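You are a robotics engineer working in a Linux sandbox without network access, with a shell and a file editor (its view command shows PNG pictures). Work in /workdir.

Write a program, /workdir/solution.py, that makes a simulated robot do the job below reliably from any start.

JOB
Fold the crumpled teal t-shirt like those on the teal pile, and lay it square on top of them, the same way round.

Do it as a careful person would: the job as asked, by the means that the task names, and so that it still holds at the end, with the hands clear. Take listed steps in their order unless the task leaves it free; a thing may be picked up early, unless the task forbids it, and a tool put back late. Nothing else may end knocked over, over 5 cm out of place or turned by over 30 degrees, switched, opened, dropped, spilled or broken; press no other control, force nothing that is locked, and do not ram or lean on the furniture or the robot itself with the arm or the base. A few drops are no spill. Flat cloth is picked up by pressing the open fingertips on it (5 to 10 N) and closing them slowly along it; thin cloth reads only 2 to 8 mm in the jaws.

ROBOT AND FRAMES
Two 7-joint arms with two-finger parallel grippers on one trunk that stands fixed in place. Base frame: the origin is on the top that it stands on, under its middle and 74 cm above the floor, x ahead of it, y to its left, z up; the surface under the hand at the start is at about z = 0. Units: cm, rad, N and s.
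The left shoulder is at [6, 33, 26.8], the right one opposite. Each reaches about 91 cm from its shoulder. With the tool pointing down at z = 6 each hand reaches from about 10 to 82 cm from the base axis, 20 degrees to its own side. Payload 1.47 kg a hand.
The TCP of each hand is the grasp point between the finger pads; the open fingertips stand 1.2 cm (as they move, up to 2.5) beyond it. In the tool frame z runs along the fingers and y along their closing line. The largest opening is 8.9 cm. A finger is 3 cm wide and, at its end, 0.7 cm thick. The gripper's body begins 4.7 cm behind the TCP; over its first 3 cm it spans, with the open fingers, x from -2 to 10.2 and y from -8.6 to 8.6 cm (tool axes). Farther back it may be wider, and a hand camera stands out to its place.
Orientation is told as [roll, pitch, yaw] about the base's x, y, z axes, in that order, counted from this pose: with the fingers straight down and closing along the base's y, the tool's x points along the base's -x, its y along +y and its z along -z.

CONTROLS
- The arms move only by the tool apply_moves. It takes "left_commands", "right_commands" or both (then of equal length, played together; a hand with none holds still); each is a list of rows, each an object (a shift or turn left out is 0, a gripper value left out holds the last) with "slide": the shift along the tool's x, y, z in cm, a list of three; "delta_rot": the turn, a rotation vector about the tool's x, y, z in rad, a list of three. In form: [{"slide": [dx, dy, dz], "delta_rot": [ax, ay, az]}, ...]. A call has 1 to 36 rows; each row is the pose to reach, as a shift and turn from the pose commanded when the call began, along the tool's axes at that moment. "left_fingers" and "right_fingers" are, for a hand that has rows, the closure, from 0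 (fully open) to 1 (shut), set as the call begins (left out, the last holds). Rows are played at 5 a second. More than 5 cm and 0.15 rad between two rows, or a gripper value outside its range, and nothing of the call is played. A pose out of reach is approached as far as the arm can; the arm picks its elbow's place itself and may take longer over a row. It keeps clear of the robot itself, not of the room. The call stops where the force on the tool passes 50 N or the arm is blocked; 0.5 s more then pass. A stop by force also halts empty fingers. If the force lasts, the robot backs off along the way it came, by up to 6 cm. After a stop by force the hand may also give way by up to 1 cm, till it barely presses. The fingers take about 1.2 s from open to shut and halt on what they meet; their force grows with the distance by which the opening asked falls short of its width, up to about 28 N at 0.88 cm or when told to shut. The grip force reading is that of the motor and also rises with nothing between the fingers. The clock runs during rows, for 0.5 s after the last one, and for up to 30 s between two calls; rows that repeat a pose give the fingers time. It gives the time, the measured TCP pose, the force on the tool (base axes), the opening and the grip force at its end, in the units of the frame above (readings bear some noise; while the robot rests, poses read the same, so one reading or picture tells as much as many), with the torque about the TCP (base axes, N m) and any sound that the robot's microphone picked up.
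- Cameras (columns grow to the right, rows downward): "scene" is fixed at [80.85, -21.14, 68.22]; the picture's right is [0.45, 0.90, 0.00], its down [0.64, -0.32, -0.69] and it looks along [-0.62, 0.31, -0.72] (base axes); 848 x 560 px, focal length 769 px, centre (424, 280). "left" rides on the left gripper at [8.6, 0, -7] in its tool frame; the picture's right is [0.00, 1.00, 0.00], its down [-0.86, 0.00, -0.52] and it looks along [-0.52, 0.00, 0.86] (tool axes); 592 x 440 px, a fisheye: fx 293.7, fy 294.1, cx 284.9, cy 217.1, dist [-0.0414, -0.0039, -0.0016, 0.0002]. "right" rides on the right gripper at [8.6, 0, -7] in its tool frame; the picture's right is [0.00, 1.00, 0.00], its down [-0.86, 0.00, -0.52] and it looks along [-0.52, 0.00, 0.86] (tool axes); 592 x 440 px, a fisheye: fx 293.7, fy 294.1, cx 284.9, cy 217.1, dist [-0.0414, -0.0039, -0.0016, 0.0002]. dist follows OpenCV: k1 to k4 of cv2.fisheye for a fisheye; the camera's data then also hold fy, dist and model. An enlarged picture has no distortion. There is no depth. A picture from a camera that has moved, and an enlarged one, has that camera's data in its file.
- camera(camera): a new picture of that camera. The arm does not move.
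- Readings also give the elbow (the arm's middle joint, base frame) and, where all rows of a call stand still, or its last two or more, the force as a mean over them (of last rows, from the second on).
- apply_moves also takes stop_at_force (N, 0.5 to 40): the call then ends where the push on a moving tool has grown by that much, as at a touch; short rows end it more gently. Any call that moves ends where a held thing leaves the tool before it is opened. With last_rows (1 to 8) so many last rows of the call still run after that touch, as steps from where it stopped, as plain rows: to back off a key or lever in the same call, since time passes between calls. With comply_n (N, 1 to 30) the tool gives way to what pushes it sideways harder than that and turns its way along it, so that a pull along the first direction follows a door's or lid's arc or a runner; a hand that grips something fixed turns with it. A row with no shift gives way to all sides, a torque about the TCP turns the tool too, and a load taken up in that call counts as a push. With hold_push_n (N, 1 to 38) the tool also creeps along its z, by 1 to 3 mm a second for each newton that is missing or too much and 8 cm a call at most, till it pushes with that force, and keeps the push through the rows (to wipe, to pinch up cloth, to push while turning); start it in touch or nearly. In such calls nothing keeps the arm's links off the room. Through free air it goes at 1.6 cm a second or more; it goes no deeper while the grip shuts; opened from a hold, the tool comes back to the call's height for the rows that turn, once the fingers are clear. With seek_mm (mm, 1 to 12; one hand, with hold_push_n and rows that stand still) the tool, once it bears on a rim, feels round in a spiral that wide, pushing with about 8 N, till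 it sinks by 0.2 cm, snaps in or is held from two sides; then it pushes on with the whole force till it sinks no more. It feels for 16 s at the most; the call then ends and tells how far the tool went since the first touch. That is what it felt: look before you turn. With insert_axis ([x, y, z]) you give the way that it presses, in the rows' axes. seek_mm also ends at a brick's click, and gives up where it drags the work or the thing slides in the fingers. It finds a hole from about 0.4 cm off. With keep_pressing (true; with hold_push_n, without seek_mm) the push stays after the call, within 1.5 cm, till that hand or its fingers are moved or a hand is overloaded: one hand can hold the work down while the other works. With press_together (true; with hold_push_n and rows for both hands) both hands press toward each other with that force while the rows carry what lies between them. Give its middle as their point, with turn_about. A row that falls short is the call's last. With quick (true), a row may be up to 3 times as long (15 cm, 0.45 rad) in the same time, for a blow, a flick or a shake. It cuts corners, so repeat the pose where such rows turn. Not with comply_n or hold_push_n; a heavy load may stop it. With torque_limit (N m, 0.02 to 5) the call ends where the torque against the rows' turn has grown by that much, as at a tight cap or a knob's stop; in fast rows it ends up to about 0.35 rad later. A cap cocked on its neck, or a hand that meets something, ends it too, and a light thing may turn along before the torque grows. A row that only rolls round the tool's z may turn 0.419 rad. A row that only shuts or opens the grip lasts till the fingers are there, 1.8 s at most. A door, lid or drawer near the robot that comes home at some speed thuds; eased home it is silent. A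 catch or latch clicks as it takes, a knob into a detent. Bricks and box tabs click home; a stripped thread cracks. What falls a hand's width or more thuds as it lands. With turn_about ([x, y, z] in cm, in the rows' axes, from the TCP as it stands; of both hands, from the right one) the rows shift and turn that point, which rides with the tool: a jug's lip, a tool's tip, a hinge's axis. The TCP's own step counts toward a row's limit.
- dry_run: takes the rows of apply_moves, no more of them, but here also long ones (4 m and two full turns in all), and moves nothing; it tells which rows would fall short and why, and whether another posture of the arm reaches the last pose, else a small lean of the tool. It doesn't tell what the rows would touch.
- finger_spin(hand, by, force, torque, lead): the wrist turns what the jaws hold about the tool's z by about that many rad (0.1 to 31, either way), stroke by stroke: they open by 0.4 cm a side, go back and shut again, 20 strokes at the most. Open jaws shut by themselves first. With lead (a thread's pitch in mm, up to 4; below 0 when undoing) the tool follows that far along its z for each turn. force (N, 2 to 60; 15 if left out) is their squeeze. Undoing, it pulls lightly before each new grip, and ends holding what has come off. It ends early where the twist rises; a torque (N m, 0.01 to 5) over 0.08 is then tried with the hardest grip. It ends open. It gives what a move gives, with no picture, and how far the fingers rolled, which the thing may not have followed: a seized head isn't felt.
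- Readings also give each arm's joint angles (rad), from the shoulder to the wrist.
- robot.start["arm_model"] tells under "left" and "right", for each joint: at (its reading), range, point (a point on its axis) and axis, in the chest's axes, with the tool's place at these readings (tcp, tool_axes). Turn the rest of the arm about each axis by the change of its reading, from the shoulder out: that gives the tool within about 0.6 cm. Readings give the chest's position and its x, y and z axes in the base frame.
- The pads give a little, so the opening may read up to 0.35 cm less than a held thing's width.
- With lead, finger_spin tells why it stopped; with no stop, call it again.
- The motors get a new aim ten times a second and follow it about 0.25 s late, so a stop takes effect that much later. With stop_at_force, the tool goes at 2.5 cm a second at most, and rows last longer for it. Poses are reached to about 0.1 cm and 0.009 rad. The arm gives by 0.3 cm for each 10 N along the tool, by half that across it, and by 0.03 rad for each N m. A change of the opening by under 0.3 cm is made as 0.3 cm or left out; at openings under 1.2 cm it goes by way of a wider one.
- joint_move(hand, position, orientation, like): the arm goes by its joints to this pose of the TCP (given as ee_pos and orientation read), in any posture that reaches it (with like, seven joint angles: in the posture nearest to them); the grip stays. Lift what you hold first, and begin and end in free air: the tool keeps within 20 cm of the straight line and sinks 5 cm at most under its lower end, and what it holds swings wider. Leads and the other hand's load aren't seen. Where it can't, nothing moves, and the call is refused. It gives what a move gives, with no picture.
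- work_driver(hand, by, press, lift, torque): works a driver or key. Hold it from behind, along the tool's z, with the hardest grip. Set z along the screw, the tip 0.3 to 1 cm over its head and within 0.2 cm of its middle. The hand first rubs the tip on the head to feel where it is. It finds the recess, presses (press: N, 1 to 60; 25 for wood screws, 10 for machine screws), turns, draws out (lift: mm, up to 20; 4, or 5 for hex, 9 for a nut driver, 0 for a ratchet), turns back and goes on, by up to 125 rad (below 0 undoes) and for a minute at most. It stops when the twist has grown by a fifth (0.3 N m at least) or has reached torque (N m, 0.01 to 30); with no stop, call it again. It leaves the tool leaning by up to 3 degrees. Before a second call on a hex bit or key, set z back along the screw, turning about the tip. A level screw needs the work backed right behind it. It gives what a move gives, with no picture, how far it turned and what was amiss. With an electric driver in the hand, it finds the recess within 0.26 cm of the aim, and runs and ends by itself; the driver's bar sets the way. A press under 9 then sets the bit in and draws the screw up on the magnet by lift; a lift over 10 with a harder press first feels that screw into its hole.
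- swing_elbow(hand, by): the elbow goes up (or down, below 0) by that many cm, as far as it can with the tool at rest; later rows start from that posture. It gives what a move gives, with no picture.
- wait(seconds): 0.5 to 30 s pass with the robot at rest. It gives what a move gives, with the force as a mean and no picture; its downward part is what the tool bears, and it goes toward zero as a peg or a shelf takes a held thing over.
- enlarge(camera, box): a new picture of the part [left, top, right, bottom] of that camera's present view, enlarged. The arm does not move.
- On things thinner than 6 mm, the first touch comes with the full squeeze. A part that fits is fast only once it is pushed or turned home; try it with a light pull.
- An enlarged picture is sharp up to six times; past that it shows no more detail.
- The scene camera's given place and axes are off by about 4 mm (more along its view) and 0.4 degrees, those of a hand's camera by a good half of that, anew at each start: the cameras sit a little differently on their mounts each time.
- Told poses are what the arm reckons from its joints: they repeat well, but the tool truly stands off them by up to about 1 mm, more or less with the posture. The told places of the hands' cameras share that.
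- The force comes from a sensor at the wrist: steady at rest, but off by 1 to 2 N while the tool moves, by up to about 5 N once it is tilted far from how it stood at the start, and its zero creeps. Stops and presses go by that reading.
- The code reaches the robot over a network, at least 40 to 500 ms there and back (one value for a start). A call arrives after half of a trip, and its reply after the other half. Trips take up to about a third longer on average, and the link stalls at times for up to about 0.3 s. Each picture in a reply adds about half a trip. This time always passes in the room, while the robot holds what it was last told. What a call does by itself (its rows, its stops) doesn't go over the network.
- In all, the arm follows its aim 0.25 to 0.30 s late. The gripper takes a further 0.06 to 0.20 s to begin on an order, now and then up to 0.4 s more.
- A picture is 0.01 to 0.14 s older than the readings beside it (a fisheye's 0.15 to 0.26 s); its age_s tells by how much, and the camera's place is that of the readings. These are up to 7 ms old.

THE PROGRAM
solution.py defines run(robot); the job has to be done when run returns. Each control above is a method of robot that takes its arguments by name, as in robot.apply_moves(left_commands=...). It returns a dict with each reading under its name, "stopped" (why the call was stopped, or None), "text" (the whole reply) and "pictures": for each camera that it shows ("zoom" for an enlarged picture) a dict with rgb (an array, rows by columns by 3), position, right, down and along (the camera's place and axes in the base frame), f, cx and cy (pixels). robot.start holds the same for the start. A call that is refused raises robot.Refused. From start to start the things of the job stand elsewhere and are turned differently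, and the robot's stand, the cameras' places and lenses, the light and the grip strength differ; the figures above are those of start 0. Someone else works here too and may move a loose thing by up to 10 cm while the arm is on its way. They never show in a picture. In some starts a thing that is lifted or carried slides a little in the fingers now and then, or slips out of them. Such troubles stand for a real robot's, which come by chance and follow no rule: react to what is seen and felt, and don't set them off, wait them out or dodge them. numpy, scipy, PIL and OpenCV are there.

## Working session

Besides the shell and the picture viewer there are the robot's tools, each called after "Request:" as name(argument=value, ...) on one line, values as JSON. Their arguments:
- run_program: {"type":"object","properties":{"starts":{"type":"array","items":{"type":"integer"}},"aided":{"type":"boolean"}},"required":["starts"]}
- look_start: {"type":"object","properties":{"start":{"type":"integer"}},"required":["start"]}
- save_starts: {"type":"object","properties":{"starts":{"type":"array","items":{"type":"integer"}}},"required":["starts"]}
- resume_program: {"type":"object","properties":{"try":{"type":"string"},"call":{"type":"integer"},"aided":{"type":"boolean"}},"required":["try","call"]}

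Start 0 reads:
t: 0.0
left_ee_pos: [41.33, 20.95, 29.34]
left_orientation: [-0.002, -0.003, 0.002]
left_ft_force: [0.0, 0.0, 0.0]
left_torque: [0.0, 0.0, 0.0]
left_gripper_width: 8.88
left_grip_force: 0.0
left_joint angles: [0.663, -0.377, -0.284, 2.21, -0.108, 1.292, -2.714]
left_elbow: [2.1, 37.91, 55.91]
right_ee_pos: [41.91, -19.54, 29.96]
right_orientation: [0.0, 0.0, 0.0]
right_ft_force: [0.0, 0.0, 0.0]
right_torque: [0.0, 0.0, 0.0]
right_gripper_width: 8.88
right_grip_force: 0.1
right_joint angles: [1.426, -0.543, -0.85, 2.143, -0.405, 1.395, -2.412]
right_elbow: [8.2, -45.61, 53.71]
chest position: [-0.01, 0.01, 26.8]
chest axes: [[1.0, 0.0004, 0.0], [-0.0004, 1.0, 0.0], [0.0, 0.0, 1.0]]
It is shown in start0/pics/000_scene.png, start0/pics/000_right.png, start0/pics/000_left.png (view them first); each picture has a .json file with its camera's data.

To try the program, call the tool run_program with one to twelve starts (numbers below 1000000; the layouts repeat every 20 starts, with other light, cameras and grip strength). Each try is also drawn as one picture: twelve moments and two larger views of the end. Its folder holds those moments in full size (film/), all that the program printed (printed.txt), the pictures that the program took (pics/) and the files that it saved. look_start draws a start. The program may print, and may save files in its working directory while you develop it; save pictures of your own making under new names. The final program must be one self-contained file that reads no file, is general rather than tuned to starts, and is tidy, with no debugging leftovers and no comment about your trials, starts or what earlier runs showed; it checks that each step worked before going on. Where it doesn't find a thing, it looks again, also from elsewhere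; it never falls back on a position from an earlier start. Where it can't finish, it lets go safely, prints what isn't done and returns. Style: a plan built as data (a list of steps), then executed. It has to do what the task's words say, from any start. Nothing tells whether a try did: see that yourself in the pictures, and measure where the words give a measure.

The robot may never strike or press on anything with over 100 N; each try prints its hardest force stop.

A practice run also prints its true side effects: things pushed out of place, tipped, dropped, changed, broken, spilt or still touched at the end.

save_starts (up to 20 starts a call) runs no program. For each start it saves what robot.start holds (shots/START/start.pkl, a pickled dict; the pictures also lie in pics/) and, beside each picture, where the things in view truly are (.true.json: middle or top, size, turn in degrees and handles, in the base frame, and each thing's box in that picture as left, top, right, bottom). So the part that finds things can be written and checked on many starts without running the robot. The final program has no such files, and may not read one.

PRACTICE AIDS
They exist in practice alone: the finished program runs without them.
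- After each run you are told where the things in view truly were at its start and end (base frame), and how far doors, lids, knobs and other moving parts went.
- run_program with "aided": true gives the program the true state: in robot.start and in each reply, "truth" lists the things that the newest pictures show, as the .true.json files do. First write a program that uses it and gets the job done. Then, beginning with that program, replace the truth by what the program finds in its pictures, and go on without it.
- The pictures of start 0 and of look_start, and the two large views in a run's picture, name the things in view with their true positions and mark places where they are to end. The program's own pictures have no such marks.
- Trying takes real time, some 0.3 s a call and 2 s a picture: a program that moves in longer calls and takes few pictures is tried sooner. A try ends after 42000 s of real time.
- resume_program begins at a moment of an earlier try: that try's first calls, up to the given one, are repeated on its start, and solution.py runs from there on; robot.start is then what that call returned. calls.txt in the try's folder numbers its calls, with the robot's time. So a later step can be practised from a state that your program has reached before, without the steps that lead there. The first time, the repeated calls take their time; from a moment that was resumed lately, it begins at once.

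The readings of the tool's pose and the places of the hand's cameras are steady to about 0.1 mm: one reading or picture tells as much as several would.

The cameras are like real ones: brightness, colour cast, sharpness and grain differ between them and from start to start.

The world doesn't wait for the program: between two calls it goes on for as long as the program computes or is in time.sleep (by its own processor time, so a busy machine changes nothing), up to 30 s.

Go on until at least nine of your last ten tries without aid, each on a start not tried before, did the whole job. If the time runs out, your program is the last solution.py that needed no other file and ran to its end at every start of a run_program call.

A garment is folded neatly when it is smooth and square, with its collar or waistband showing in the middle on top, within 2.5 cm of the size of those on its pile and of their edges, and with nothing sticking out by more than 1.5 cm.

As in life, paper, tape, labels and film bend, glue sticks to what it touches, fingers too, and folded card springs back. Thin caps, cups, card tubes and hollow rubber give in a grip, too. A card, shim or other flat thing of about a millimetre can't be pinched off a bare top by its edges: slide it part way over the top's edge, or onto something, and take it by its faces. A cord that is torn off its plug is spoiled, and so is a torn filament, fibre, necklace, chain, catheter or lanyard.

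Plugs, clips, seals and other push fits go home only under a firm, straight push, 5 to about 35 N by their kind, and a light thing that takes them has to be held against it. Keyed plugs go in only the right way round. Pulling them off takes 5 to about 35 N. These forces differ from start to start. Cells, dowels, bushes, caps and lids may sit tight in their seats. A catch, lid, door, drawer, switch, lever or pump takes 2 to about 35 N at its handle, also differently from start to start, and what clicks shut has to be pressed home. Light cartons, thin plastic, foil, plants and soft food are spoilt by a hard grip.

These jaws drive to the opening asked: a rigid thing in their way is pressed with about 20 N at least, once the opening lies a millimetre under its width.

```bash
cd /workdir; ls -laR . | head -50; cat start0/pics/*.json; nproc; free -g; python3 -c "import sys,numpy,scipy,cv2,PIL;print(sys.version,numpy.__version__,scipy.__version__,cv2.__version__)"; pip list 2>/dev/null
```

```text
.:
total 16
drwxr-xr-x  4 agent agent 4096 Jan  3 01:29 .
drwxr-xr-x 22 root  root  4096 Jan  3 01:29 ..
drwxr-xr-x  2 agent agent 4096 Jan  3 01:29 pics
drwxr-xr-x  3 agent agent 4096 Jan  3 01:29 start0

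./pics:
total 8
drwxr-xr-x 2 agent agent 4096 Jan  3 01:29 .
drwxr-xr-x 4 agent agent 4096 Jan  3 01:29 ..

./start0:
total 12
drwxr-xr-x 3 agent agent 4096 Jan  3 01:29 .
drwxr-xr-x 4 agent agent 4096 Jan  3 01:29 ..
drwxr-xr-x 2 agent agent 4096 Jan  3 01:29 pics

./start0/pics:
total 1164
drwxr-xr-x 2 agent agent   4096 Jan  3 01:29 .
drwxr-xr-x 3 agent agent   4096 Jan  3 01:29 ..
-rw-r--r-- 1 agent agent    270 Jan  1  1970 000_left.json
-rw-r--r-- 1 agent agent 263191 Jan  1  1970 000_left.png
-rw-r--r-- 1 agent agent    268 Jan  1  1970 000_right.json
-rw-r--r-- 1 agent agent 354761 Jan  1  1970 000_right.png
-rw-r--r-- 1 agent agent    192 Jan  1  1970 000_scene.json
-rw-r--r-- 1 agent agent 547338 Jan  1  1970 000_scene.png
{"position": [32.89, 20.87, 36.41], "right": [-0.0023, 1.0, 0.0004], "down": [0.8541, 0.0018, 0.5202], "along": [0.5202, 0.0016, -0.8541], "f": 293.7, "cx": 284.9, "cy": 217.1, "fy": 294.1, "dist": [-0.0414, -0.0039, -0.0016, 0.0002], "model": "fisheye", "age_s": 0.212}{"position": [33.46, -19.52, 37.05], "right": [-0.001, 1.0, 0.0004], "down": [0.8559, 0.0006, 0.517], "along": [0.517, 0.0008, -0.8559], "f": 293.7, "cx": 284.9, "cy": 217.1, "fy": 294.1, "dist": [-0.0414, -0.0039, -0.0016, 0.0002], "model": "fisheye", "age_s": 0.182}{"position": [80.85, -21.14, 68.22], "right": [0.4462, 0.895, 0.0], "down": [0.6436, -0.3208, -0.6949], "along": [-0.6219, 0.31, -0.7191], "f": 769.3, "cx": 424.0, "cy": 280.0, "age_s": 0.068}2
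               total        used        free      shared  buff/cache   available
Mem:               3           0           3           0           0           3
Swap:              0           0           0
3.13.15 (main, Aug  5 2026, 12:25:43) [GCC 15.3.0] 2.3.5 1.16.1 4.12.0
```

View /workdir/start0/pics/000_scene.png

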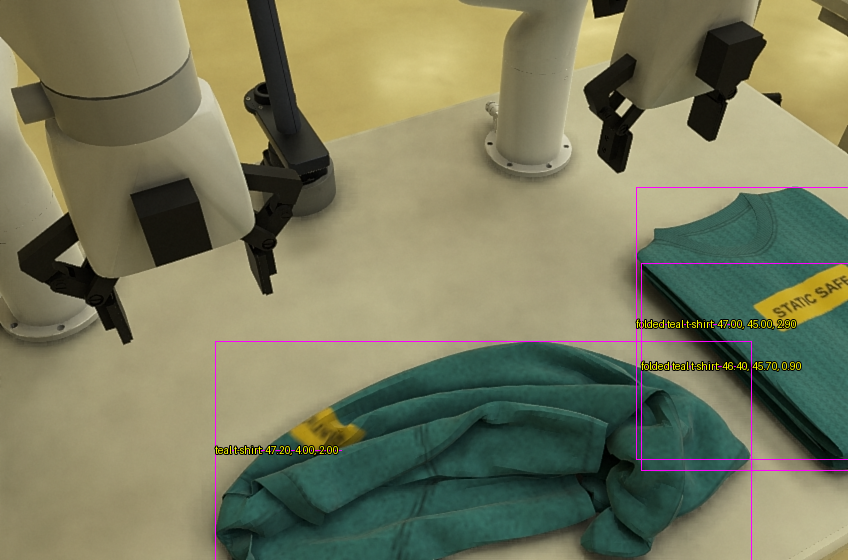

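View /workdir/start0/pics/000_left.png

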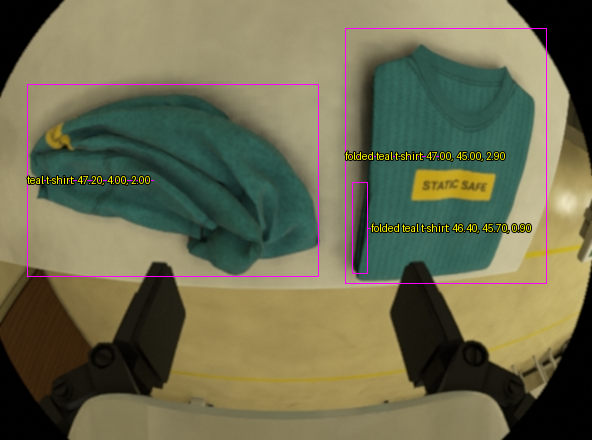

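View /workdir/start0/pics/000_right.png

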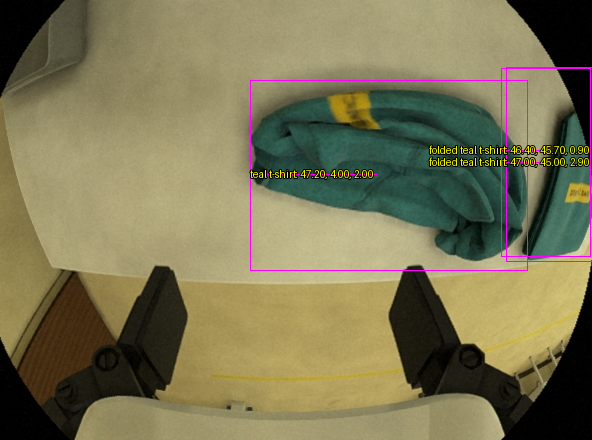

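Request:
save_starts(starts=[0,1,2,3,4,5,6,7,8,9,10,11,12,13,14,15,16,17,18,19])

```text
shots/0: start.pkl, pics/000_scene.true.json, pics/000_right.true.json, pics/000_left.true.json
shots/1: start.pkl, pics/000_scene.true.json, pics/000_right.true.json, pics/000_left.true.json
shots/2: start.pkl, pics/000_scene.true.json, pics/000_right.true.json, pics/000_left.true.json
shots/3: start.pkl, pics/000_scene.true.json, pics/000_right.true.json, pics/000_left.true.json
shots/4: start.pkl, pics/000_scene.true.json, pics/000_right.true.json, pics/000_left.true.json
shots/5: start.pkl, pics/000_scene.true.json, pics/000_right.true.json, pics/000_left.true.json
shots/6: start.pkl, pics/000_scene.true.json, pics/000_right.true.json, pics/000_left.true.json
shots/7: start.pkl, pics/000_scene.true.json, pics/000_right.true.json, pics/000_left.true.json
shots/8: start.pkl, pics/000_scene.true.json, pics/000_right.true.json, pics/000_left.true.json
shots/9: start.pkl, pics/000_scene.true.json, pics/000_right.true.json, pics/000_left.true.json
shots/10: start.pkl, pics/000_scene.true.json, pics/000_right.true.json, pics/000_left.true.json
shots/11: start.pkl, pics/000_scene.true.json, pics/000_right.true.json, pics/000_left.true.json
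shots/12: start.pkl, pics/000_scene.true.json, pics/000_right.true.json, pics/000_left.true.json
shots/13: start.pkl, pics/000_scene.true.json, pics/000_right.true.json, pics/000_left.true.json
shots/14: start.pkl, pics/000_scene.true.json, pics/000_right.true.json, pics/000_left.true.json
shots/15: start.pkl, pics/000_scene.true.json, pics/000_right.true.json, pics/000_left.true.json
shots/16: start.pkl, pics/000_scene.true.json, pics/000_right.true.json, pics/000_left.true.json
shots/17: start.pkl, pics/000_scene.true.json, pics/000_right.true.json, pics/000_left.true.json
shots/18: start.pkl, pics/000_scene.true.json, pics/000_right.true.json, pics/000_left.true.json
shots/19: start.pkl, pics/000_scene.true.json, pics/000_right.true.json, pics/000_left.true.json
```

Request:
look_start(start=1)

```text
t: 0.0
left_ee_pos: [37.77, 10.28, 30.49]
left_orientation: [0.0, 0.0, 0.0]
left_ft_force: [0.0, 0.0, 0.0]
left_torque: [0.0, 0.0, 0.0]
left_gripper_width: 8.88
left_grip_force: 0.1
left_joint angles: [0.778, -0.302, -0.134, 2.126, -0.042, 1.316, -2.484]
left_elbow: [3.81, 36.11, 56.29]
right_ee_pos: [37.73, -26.79, 31.43]
right_orientation: [-0.002, 0.0, 0.0]
right_ft_force: [0.0, 0.0, 0.0]
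right_torque: [0.0, 0.0, 0.0]
right_gripper_width: 8.88
right_grip_force: 0.0
right_joint angles: [1.258, -0.806, -0.726, 2.253, -0.501, 1.553, -2.423]
right_elbow: [3.7, -51.6, 49.9]
chest position: [0.02, -0.0, 26.8]
chest axes: [[1.0, 0.0004, 0.0], [-0.0004, 1.0, 0.0], [0.0, 0.0, 1.0]]
pictures: runs/002_start1/pics/000_scene.png, runs/002_start1/pics/000_right.png, runs/002_start1/pics/000_left.png
```

```bash
cd /workdir; cat shots/0/pics/000_left.true.json; echo; python3 -c "
import pickle,json
s=pickle.load(open('shots/0/start.pkl','rb'))
for k,v in s.items():
    if k=='pictures':
        for c,p in v.items(): print(c,{a:(b.shape if hasattr(b,'shape') and a=='rgb' else b) for a,b in p.items()})
    else: print(k,repr(v))
for i in range(20):
    d={}
    for c in ['scene','left','right']:
        t=json.load(open(f'shots/{i}/pics/000_{c}.true.json'))
        for o in (t if isinstance(t,list) else t['things']):
            o.pop('box',None); d[json.dumps(o)]=1
    print(i)
    for k in d: print('   ',k)
"
```

```text
{"time_s": 0.0, "things": [{"name": "teal t-shirt", "centre": [47.2, 4.0, 2.0], "corners": [[39.0, -19.0, 2.1], [48.1, -24.1, 0.8], [59.2, 25.9, 0.7], [51.1, 24.6, 1.9]], "top_z": 8.9, "own_corners": [[60.3, 6.1, 0.2], [56.1, 9.0, 0.2], [55.6, 5.8, 0.5], [50.9, 10.1, 6.8]], "lies_open": 0.26, "neck": [44.0, -20.5, 0.8], "box": [27, 84, 318, 276]}, {"name": "folded teal t-shirt", "centre": [47.0, 45.0, 2.9], "size": [28.6, 37.2, 2.0], "yaw": 91.0, "tilt": 0, "foot_top_z": [2.0, 3.9], "box": [345, 28, 546, 283]}, {"name": "folded teal t-shirt", "centre": [46.4, 45.7, 0.9], "size": [28.6, 37.2, 2.0], "yaw": 89.0, "tilt": 0, "foot_top_z": [-0.4, 2.2], "box": [352, 182, 367, 273]}]}
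stopped None
text 't: 0.0\nleft_ee_pos: [41.33, 20.95, 29.34]\nleft_orientation: [-0.002, -0.003, 0.002]\nleft_ft_force: [0.0, 0.0, 0.0]\nleft_torque: [0.0, 0.0, 0.0]\nleft_gripper_width: 8.88\nleft_grip_force: 0.0\nleft_joint angles: [0.663, -0.377, -0.284, 2.21, -0.108, 1.292, -2.714]\nleft_elbow: [2.1, 37.91, 55.91]\nright_ee_pos: [41.91, -19.54, 29.96]\nright_orientation: [0.0, 0.0, 0.0]\nright_ft_force: [0.0, 0.0, 0.0]\nright_torque: [0.0, 0.0, 0.0]\nright_gripper_width: 8.88\nright_grip_force: 0.1\nright_joint angles: [1.426, -0.543, -0.85, 2.143, -0.405, 1.395, -2.412]\nright_elbow: [8.2, -45.61, 53.71]\nchest position: [-0.01, 0.01, 26.8]\nchest axes: [[1.0, 0.0004, 0.0], [-0.0004, 1.0, 0.0], [0.0, 0.0, 1.0]]'
t 0.0
left_ee_pos [41.33, 20.95, 29.34]
left_orientation [-0.002, -0.003, 0.002]
left_ft_force [0.0, 0.0, 0.0]
left_torque [0.0, 0.0, 0.0]
left_gripper_width 8.88
left_grip_force 0.0
left_joint angles [0.663, -0.377, -0.284, 2.21, -0.108, 1.292, -2.714]
left_elbow [2.1, 37.91, 55.91]
right_ee_pos [41.91, -19.54, 29.96]
right_orientation [0.0, 0.0, 0.0]
right_ft_force [0.0, 0.0, 0.0]
right_torque [0.0, 0.0, 0.0]
right_gripper_width 8.88
right_grip_force 0.1
right_joint angles [1.426, -0.543, -0.85, 2.143, -0.405, 1.395, -2.412]
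right_elbow [8.2, -45.61, 53.71]
chest position [-0.01, 0.01, 26.8]
chest axes [[1.0, 0.0004, 0.0], [-0.0004, 1.0, 0.0], [0.0, 0.0, 1.0]]
scene {'position': array([ 80.85, -21.14,  68.22]), 'right': array([0.4462, 0.895 , 0.    ]), 'down': array([ 0.6436, -0.3208, -0.6949]), 'along': array([-0.6219,  0.31  , -0.7191]), 'f': 769.3, 'cx': 424.0, 'cy': 280.0, 'age_s': 0.068, 'rgb': (560, 848, 3)}
right {'position': array([ 33.46, -19.52,  37.05]), 'right': array([-1.e-03,  1.e+00,  4.e-04]), 'down': array([8.559e-01, 6.000e-04, 5.170e-01]), 'along': array([ 5.170e-01,  8.000e-04, -8.559e-01]), 'f': 293.7, 'cx': 284.9, 'cy': 217.1, 'fy': 294.1, 'dist': array([-0.0414, -0.0039, -0.0016,  0.0002]), 'model': 'fisheye', 'age_s': 0.182, 'rgb': (440, 592, 3)}
left {'position': array([32.89, 20.87, 36.41]), 'right': array([-2.3e-03,  1.0e+00,  4.0e-04]), 'down': array([0.8541, 0.0018, 0.5202]), 'along': array([ 0.5202,  0.0016, -0.8541]), 'f': 293.7, 'cx': 284.9, 'cy': 217.1, 'fy': 294.1, 'dist': array([-0.0414, -0.0039, -0.0016,  0.0002]), 'model': 'fisheye', 'age_s': 0.212, 'rgb': (440, 592, 3)}
arm_model {'left': {'at': [0.66392, -0.37647, -0.28449, 2.21028, -0.10769, 1.29242, -2.71311], 'range': [[-3.05433, 3.05433], [-2.02458, 2.05949], [-3.05433, 3.05433], [-0.05236, 3.15905], [-3.05433, 3.05433], [-1.65806, 3.10669], [-3.05433, 3.05433]], 'point': [[6.0, 33.0, 0.0], [6.0, 33.0, 0.0], [-2.48, 39.64, 27.25], [2.11, 37.91, 29.1], [34.36, 24.13, 27.21], [34.36, 24.13, 27.21], [41.3, 20.96, 17.53]], 'axis': [[0.0, 0.0, -1.0], [0.6162, 0.7876, 0.0], [0.2895, -0.2265, -0.93], [0.3859, 0.9168, -0.1032], [-0.8757, 0.3992, 0.2718], [0.4148, 0.9099, 0.0002], [-0.003, 0.0011, 1.0]], 'slides': [False, False, False, False, False, False, False], 'tcp': [41.34, 20.94, 2.55], 'tool_axes': [[-1.0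, -0.0006, -0.003], [-0.0006, 1.0, -0.0011], [0.003, -0.0011, -1.0]]}, 'right': {'at': [1.42506, -0.54262, -0.84928, 2.14292, -0.40509, 1.39417, -2.41205], 'range': [[-3.05433, 3.05433], [-2.02458, 2.05949], [-3.05433, 3.05433], [-0.05236, 3.15905], [-3.05433, 3.05433], [-1.65806, 3.10669], [-3.05433, 3.05433]], 'point': [[6.0, -33.0, 0.0], [6.0, -33.0, 0.0], [3.8, -47.97, 25.09], [8.13, -45.61, 26.88], [36.25, -24.59, 27.84], [36.25, -24.59, 27.84], [41.91, -19.54, 18.13]], 'axis': [[0.0, 0.0, 1.0], [-0.9894, 0.1452, 0.0], [-0.075, -0.511, 0.8563], [-0.5602, 0.732, 0.3877], [0.7342, 0.6555, -0.1769], [-0.6661, 0.7459, -0.0001], [-0.0008, -0.0008, -1.0]], 'slides': [False, False, False, False, False, False, False], 'tcp': [41.9, -19.55, 3.15], 'tool_axes': [[-1.0, 0.0006, 0.0008], [0.0006, 1.0, -0.0008], [-0.0008, -0.0008, -1.0]]}}
0
    {"name": "teal t-shirt", "centre": [47.2, 4.0, 2.0], "corners": [[39.0, -19.0, 2.1], [48.1, -24.1, 0.8], [59.2, 25.9, 0.7], [51.1, 24.6, 1.9]], "top_z": 8.9, "own_corners": [[60.3, 6.1, 0.2], [56.1, 9.0, 0.2], [55.6, 5.8, 0.5], [50.9, 10.1, 6.8]], "lies_open": 0.26, "neck": [44.0, -20.5, 0.8]}
    {"name": "folded teal t-shirt", "centre": [47.0, 45.0, 2.9], "size": [28.6, 37.2, 2.0], "yaw": 91.0, "tilt": 0, "foot_top_z": [2.0, 3.9]}
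    {"name": "folded teal t-shirt", "centre": [46.4, 45.7, 0.9], "size": [28.6, 37.2, 2.0], "yaw": 89.0, "tilt": 0, "foot_top_z": [-0.4, 2.2]}
1
    {"name": "teal t-shirt", "centre": [46.5, -11.9, 2.0], "corners": [[39.4, -35.3, 2.1], [48.8, -39.9, 0.8], [57.3, 10.6, 0.7], [49.3, 8.8, 1.9]], "top_z": 8.9, "own_corners": [[59.4, -9.2, 0.2], [55.0, -6.4, 0.2], [54.7, -9.7, 0.5], [49.8, -5.6, 6.8]], "lies_open": 0.26, "neck": [44.5, -36.6, 0.8]}
    {"name": "folded teal t-shirt", "centre": [42.0, 34.9, 2.9], "size": [28.6, 37.2, 2.0], "yaw": 91.0, "tilt": 0, "foot_top_z": [2.0, 3.9]}
    {"name": "folded teal t-shirt", "centre": [41.4, 35.7, 0.9], "size": [28.6, 37.2, 2.0], "yaw": 89.0, "tilt": 0, "foot_top_z": [-0.4, 2.2]}
2
    {"name": "teal t-shirt", "centre": [48.5, 1.2, 2.0], "corners": [[44.2, -22.9, 2.1], [54.0, -26.3, 0.8], [56.6, 24.8, 0.7], [48.8, 22.1, 2.0]], "top_z": 8.9, "own_corners": [[61.0, 5.4, 0.2], [56.3, 7.6, 0.2], [56.4, 4.4, 0.5], [51.0, 7.8, 6.8]], "lies_open": 0.26, "neck": [49.3, -23.5, 0.8]}
    {"name": "folded teal t-shirt", "centre": [47.0, 45.0, 2.9], "size": [28.6, 37.2, 2.0], "yaw": 91.0, "tilt": 0, "foot_top_z": [2.0, 3.9]}
3
    {"name": "teal t-shirt", "centre": [51.4, -4.4, 2.0], "corners": [[41.5, -27.6, 1.8], [49.8, -32.5, 0.8], [65.3, 16.4, 0.7], [57.1, 15.7, 1.9]], "top_z": 8.9, "own_corners": [[64.6, -3.5, 0.2], [60.6, -0.2, 0.2], [59.9, -3.4, 0.5], [55.6, 1.3, 6.8]], "lies_open": 0.26, "neck": [46.0, -28.6, 0.8]}
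    {"name": "folded teal t-shirt", "centre": [47.0, 45.0, 2.9], "size": [28.6, 37.2, 2.0], "yaw": 91.0, "tilt": 0, "foot_top_z": [2.0, 3.9]}
    {"name": "folded teal t-shirt", "centre": [46.4, 45.7, 0.9], "size": [28.6, 37.2, 2.0], "yaw": 89.0, "tilt": 0, "foot_top_z": [-0.4, 2.2]}
4
    {"name": "teal t-shirt", "centre": [47.1, 2.4, 2.0], "corners": [[37.4, -20.8, 1.8], [45.7, -25.6, 0.8], [60.7, 23.4, 0.7], [52.6, 22.6, 1.9]], "top_z": 8.9, "own_corners": [[60.2, 3.5, 0.2], [56.3, 6.8, 0.2], [55.5, 3.5, 0.5], [51.2, 8.2, 6.8]], "lies_open": 0.26, "neck": [41.9, -21.8, 0.8]}
    {"name": "folded teal t-shirt", "centre": [47.0, 49.9, 2.9], "size": [28.6, 37.2, 2.0], "yaw": 91.0, "tilt": 0, "foot_top_z": [2.0, 3.9]}
    {"name": "folded teal t-shirt", "centre": [46.4, 50.7, 0.9], "size": [28.6, 37.2, 2.0], "yaw": 89.0, "tilt": 0, "foot_top_z": [-0.4, 2.2]}
5
    {"name": "teal t-shirt", "centre": [25.7, -3.0, 2.0], "corners": [[2.1, -11.8, 1.8], [4.3, -21.1, 0.8], [50.3, 1.3, 0.7], [44.2, 6.8, 1.9]], "top_z": 8.9, "own_corners": [[35.5, -11.9, 0.2], [35.2, -6.7, 0.2], [32.3, -8.4, 0.5], [32.8, -2.0, 6.8]], "lies_open": 0.26, "neck": [4.5, -15.7, 0.8]}
    {"name": "folded teal t-shirt", "centre": [58.0, 33.9, 2.9], "size": [28.6, 37.2, 2.0], "yaw": 46.0, "tilt": 0, "foot_top_z": [2.0, 3.9]}
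    {"name": "folded teal t-shirt", "centre": [58.0, 34.8, 0.9], "size": [28.6, 37.2, 2.0], "yaw": 44.0, "tilt": 0, "foot_top_z": [-0.4, 2.2]}
6
    {"name": "teal t-shirt", "centre": [49.4, -3.4, 2.0], "corners": [[41.2, -27.2, 1.8], [49.9, -31.4, 0.8], [61.6, 18.4, 0.7], [53.5, 17.1, 1.9]], "top_z": 8.9, "own_corners": [[62.5, -1.5, 0.2], [58.3, 1.5, 0.2], [57.7, -1.7, 0.5], [53.1, 2.7, 6.8]], "lies_open": 0.26, "neck": [45.8, -27.9, 0.8]}
    {"name": "folded teal t-shirt", "centre": [47.0, 45.0, 2.9], "size": [28.6, 37.2, 2.0], "yaw": 91.0, "tilt": 0, "foot_top_z": [2.0, 3.9]}
    {"name": "folded teal t-shirt", "centre": [46.4, 45.7, 0.9], "size": [28.6, 37.2, 2.0], "yaw": 89.0, "tilt": 0, "foot_top_z": [-0.4, 2.2]}
7
    {"name": "teal t-shirt", "centre": [49.2, -9.0, 2.0], "corners": [[37.6, -30.5, 2.1], [45.9, -36.9, 0.8], [64.3, 10.9, 0.7], [56.1, 10.7, 1.9]], "top_z": 8.9, "own_corners": [[62.4, -8.9, 0.2], [58.7, -5.4, 0.2], [57.7, -8.5, 0.5], [53.7, -3.5, 6.8]], "lies_open": 0.26, "neck": [42.3, -32.8, 0.8]}
    {"name": "folded teal t-shirt", "centre": [47.0, 35.0, 2.9], "size": [28.6, 37.2, 2.0], "yaw": 91.0, "tilt": 0, "foot_top_z": [2.0, 3.9]}
    {"name": "folded teal t-shirt", "centre": [46.4, 35.7, 0.9], "size": [28.6, 37.2, 2.0], "yaw": 89.0, "tilt": 0, "foot_top_z": [-0.4, 2.2]}
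8
    {"name": "teal t-shirt", "centre": [43.0, 5.1, 2.0], "corners": [[40.9, -20.0, 1.8], [50.3, -22.0, 0.8], [49.6, 29.2, 0.7], [42.0, 26.0, 1.9]], "top_z": 8.9, "own_corners": [[55.2, 10.2, 0.2], [50.4, 12.1, 0.2], [50.7, 8.8, 0.5], [45.1, 11.9, 6.8]], "lies_open": 0.26, "neck": [45.5, -19.5, 0.8]}
    {"name": "folded teal t-shirt", "centre": [42.0, 49.9, 2.9], "size": [28.6, 37.2, 2.0], "yaw": 91.0, "tilt": 0, "foot_top_z": [2.0, 3.9]}
    {"name": "folded teal t-shirt", "centre": [41.4, 50.7, 0.9], "size": [28.6, 37.2, 2.0], "yaw": 89.0, "tilt": 0, "foot_top_z": [-0.4, 2.2]}
9
    {"name": "teal t-shirt", "centre": [47.6, -0.4, 2.0], "corners": [[34.5, -21.9, 1.8], [42.0, -27.9, 0.8], [64.3, 18.2, 0.7], [56.1, 18.7, 1.9]], "top_z": 8.9, "own_corners": [[60.8, -1.4, 0.2], [57.3, 2.5, 0.2], [56.1, -0.6, 0.5], [52.5, 4.7, 6.8]], "lies_open": 0.26, "neck": [38.8, -23.5, 0.8]}
    {"name": "folded teal t-shirt", "centre": [47.0, 45.0, 2.9], "size": [28.6, 37.2, 2.0], "yaw": 91.0, "tilt": 0, "foot_top_z": [2.0, 3.9]}
    {"name": "folded teal t-shirt", "centre": [46.4, 45.7, 0.9], "size": [28.6, 37.2, 2.0], "yaw": 89.0, "tilt": 0, "foot_top_z": [-0.4, 2.2]}
10
    {"name": "teal t-shirt", "centre": [45.5, -2.1, 2.0], "corners": [[38.6, -25.6, 2.1], [48.0, -30.1, 0.8], [56.0, 20.5, 0.7], [48.1, 18.6, 1.9]], "top_z": 8.9, "own_corners": [[58.3, 0.7, 0.2], [53.9, 3.4, 0.2], [53.7, 0.1, 0.5], [48.7, 4.2, 6.8]], "lies_open": 0.26, "neck": [43.7, -26.8, 0.8]}
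    {"name": "folded teal t-shirt", "centre": [47.0, 45.0, 2.9], "size": [28.6, 37.2, 2.0], "yaw": 91.0, "tilt": 0, "foot_top_z": [2.0, 3.9]}
    {"name": "folded teal t-shirt", "centre": [46.4, 45.7, 0.9], "size": [28.6, 37.2, 2.0], "yaw": 89.0, "tilt": 0, "foot_top_z": [-0.4, 2.2]}
11
    {"name": "teal t-shirt", "centre": [44.0, 2.6, 2.0], "corners": [[33.3, -19.4, 2.1], [41.8, -25.4, 0.8], [58.3, 23.1, 0.7], [50.1, 22.6, 1.9]], "top_z": 8.9, "own_corners": [[57.2, 3.2, 0.2], [53.3, 6.6, 0.2], [52.5, 3.5, 0.5], [48.2, 8.3, 6.8]], "lies_open": 0.26, "neck": [38.1, -21.4, 0.8]}
    {"name": "folded teal t-shirt", "centre": [42.0, 44.9, 2.9], "size": [28.6, 37.2, 2.0], "yaw": 91.0, "tilt": 0, "foot_top_z": [2.0, 3.9]}
    {"name": "folded teal t-shirt", "centre": [41.4, 45.7, 0.9], "size": [28.6, 37.2, 2.0], "yaw": 89.0, "tilt": 0, "foot_top_z": [-0.4, 2.2]}
12
    {"name": "teal t-shirt", "centre": [43.6, -1.8, 2.0], "corners": [[35.2, -24.8, 2.1], [44.3, -29.9, 0.8], [55.6, 20.1, 0.7], [47.5, 18.8, 2.0]], "top_z": 8.9, "own_corners": [[56.6, 0.2, 0.2], [52.4, 3.2, 0.2], [51.9, -0.1, 0.5], [47.2, 4.3, 6.8]], "lies_open": 0.26, "neck": [40.2, -26.3, 0.8]}
    {"name": "folded teal t-shirt", "centre": [37.0, 44.9, 2.9], "size": [28.6, 37.2, 2.0], "yaw": 91.0, "tilt": 0, "foot_top_z": [2.0, 3.9]}
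    {"name": "folded teal t-shirt", "centre": [36.4, 45.7, 0.9], "size": [28.6, 37.2, 2.0], "yaw": 89.0, "tilt": 0, "foot_top_z": [-0.4, 2.2]}
13
    {"name": "teal t-shirt", "centre": [47.3, 2.7, 2.0], "corners": [[36.6, -19.3, 2.1], [45.1, -25.3, 0.8], [61.6, 23.2, 0.7], [53.4, 22.7, 1.9]], "top_z": 8.9, "own_corners": [[60.5, 3.3, 0.2], [56.6, 6.7, 0.1], [55.8, 3.6, 0.5], [51.5, 8.4, 6.8]], "lies_open": 0.26, "neck": [41.4, -21.3, 0.8]}
    {"name": "folded teal t-shirt", "centre": [47.0, 45.0, 2.9], "size": [28.6, 37.2, 2.0], "yaw": 91.0, "tilt": 0, "foot_top_z": [2.0, 3.9]}
    {"name": "folded teal t-shirt", "centre": [46.4, 45.7, 0.9], "size": [28.6, 37.2, 2.0], "yaw": 89.0, "tilt": 0, "foot_top_z": [-0.4, 2.2]}
14
    {"name": "teal t-shirt", "centre": [45.1, -3.2, 2.0], "corners": [[44.2, -27.6, 2.1], [54.5, -29.7, 0.8], [49.8, 21.3, 0.7], [42.5, 17.6, 2.0]], "top_z": 8.9, "own_corners": [[56.9, 2.8, 0.2], [52.0, 4.3, 0.2], [52.5, 1.0, 0.5], [46.7, 3.7, 6.8]], "lies_open": 0.26, "neck": [49.5, -27.6, 0.8]}
    {"name": "folded teal t-shirt", "centre": [47.0, 44.9, 2.9], "size": [28.6, 37.2, 2.0], "yaw": 91.0, "tilt": 0, "foot_top_z": [2.0, 3.9]}
    {"name": "folded teal t-shirt", "centre": [46.4, 45.7, 0.9], "size": [28.6, 37.2, 2.0], "yaw": 89.0, "tilt": 0, "foot_top_z": [-0.4, 2.2]}
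15
    {"name": "teal t-shirt", "centre": [48.3, 0.2, 2.0], "corners": [[40.2, -22.8, 2.1], [49.3, -27.9, 0.8], [60.2, 22.2, 0.7], [52.1, 20.8, 1.9]], "top_z": 8.9, "own_corners": [[61.4, 2.3, 0.2], [57.1, 5.3, 0.2], [56.7, 2.0, 0.5], [51.9, 6.3, 6.8]], "lies_open": 0.26, "neck": [45.2, -24.4, 0.8]}
16
    {"name": "teal t-shirt", "centre": [44.3, 3.8, 2.0], "corners": [[40.2, -21.1, 1.8], [49.4, -23.9, 0.8], [52.8, 27.2, 0.7], [45.0, 24.7, 1.9]], "top_z": 8.9, "own_corners": [[56.9, 7.8, 0.2], [52.2, 10.1, 0.2], [52.3, 6.8, 0.5], [46.9, 10.3, 6.8]], "lies_open": 0.26, "neck": [44.8, -21.0, 0.8]}
17
    {"name": "teal t-shirt", "centre": [45.8, 1.5, 2.0], "corners": [[25.9, -14.0, 1.8], [30.8, -22.2, 0.8], [67.9, 13.0, 0.7], [60.5, 16.4, 1.9]], "top_z": 8.9, "own_corners": [[57.7, -4.1, 0.2], [55.9, 0.8, 0.2], [53.7, -1.7, 0.5], [52.2, 4.5, 6.8]], "lies_open": 0.26, "neck": [29.3, -17.0, 0.8]}
18
    {"name": "teal t-shirt", "centre": [48.4, 8.5, 2.0], "corners": [[38.6, -14.7, 1.8], [47.0, -19.5, 0.8], [62.1, 29.4, 0.7], [53.9, 28.7, 1.9]], "top_z": 8.9, "own_corners": [[61.6, 9.5, 0.2], [57.6, 12.8, 0.2], [56.8, 9.6, 0.5], [52.5, 14.3, 6.8]], "lies_open": 0.26, "neck": [43.1, -15.7, 0.8]}
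19
    {"name": "teal t-shirt", "centre": [41.6, 6.7, 2.0], "corners": [[38.1, -18.3, 1.8], [47.4, -20.8, 0.8], [49.6, 30.4, 0.7], [41.9, 27.6, 2.0]], "top_z": 8.9, "own_corners": [[54.1, 11.0, 0.2], [49.4, 13.2, 0.2], [49.5, 9.9, 0.5], [44.1, 13.3, 6.8]], "lies_open": 0.26, "neck": [42.7, -18.0, 0.8]}
```

```bash
cd /workdir; mkdir -p w; python3 -c "
import cv2,numpy as np
for c,sz,n in [('scene',(424,280),4),('left',(400,297),4),('right',(400,297),4)]:
    ims=[]
    for i in range(20):
        im=cv2.resize(cv2.imread(f'shots/{i}/pics/000_{c}.png'),sz,interpolation=cv2.INTER_AREA)
        cv2.putText(im,str(i),(5,25),0,0.9,(0,0,255),2)
        ims.append(im)
    cv2.imwrite(f'w/m_{c}.jpg',np.vstack([np.hstack(ims[r*n:r*n+n]) for r in range(5)]))
"
```

```text
(no output)
```

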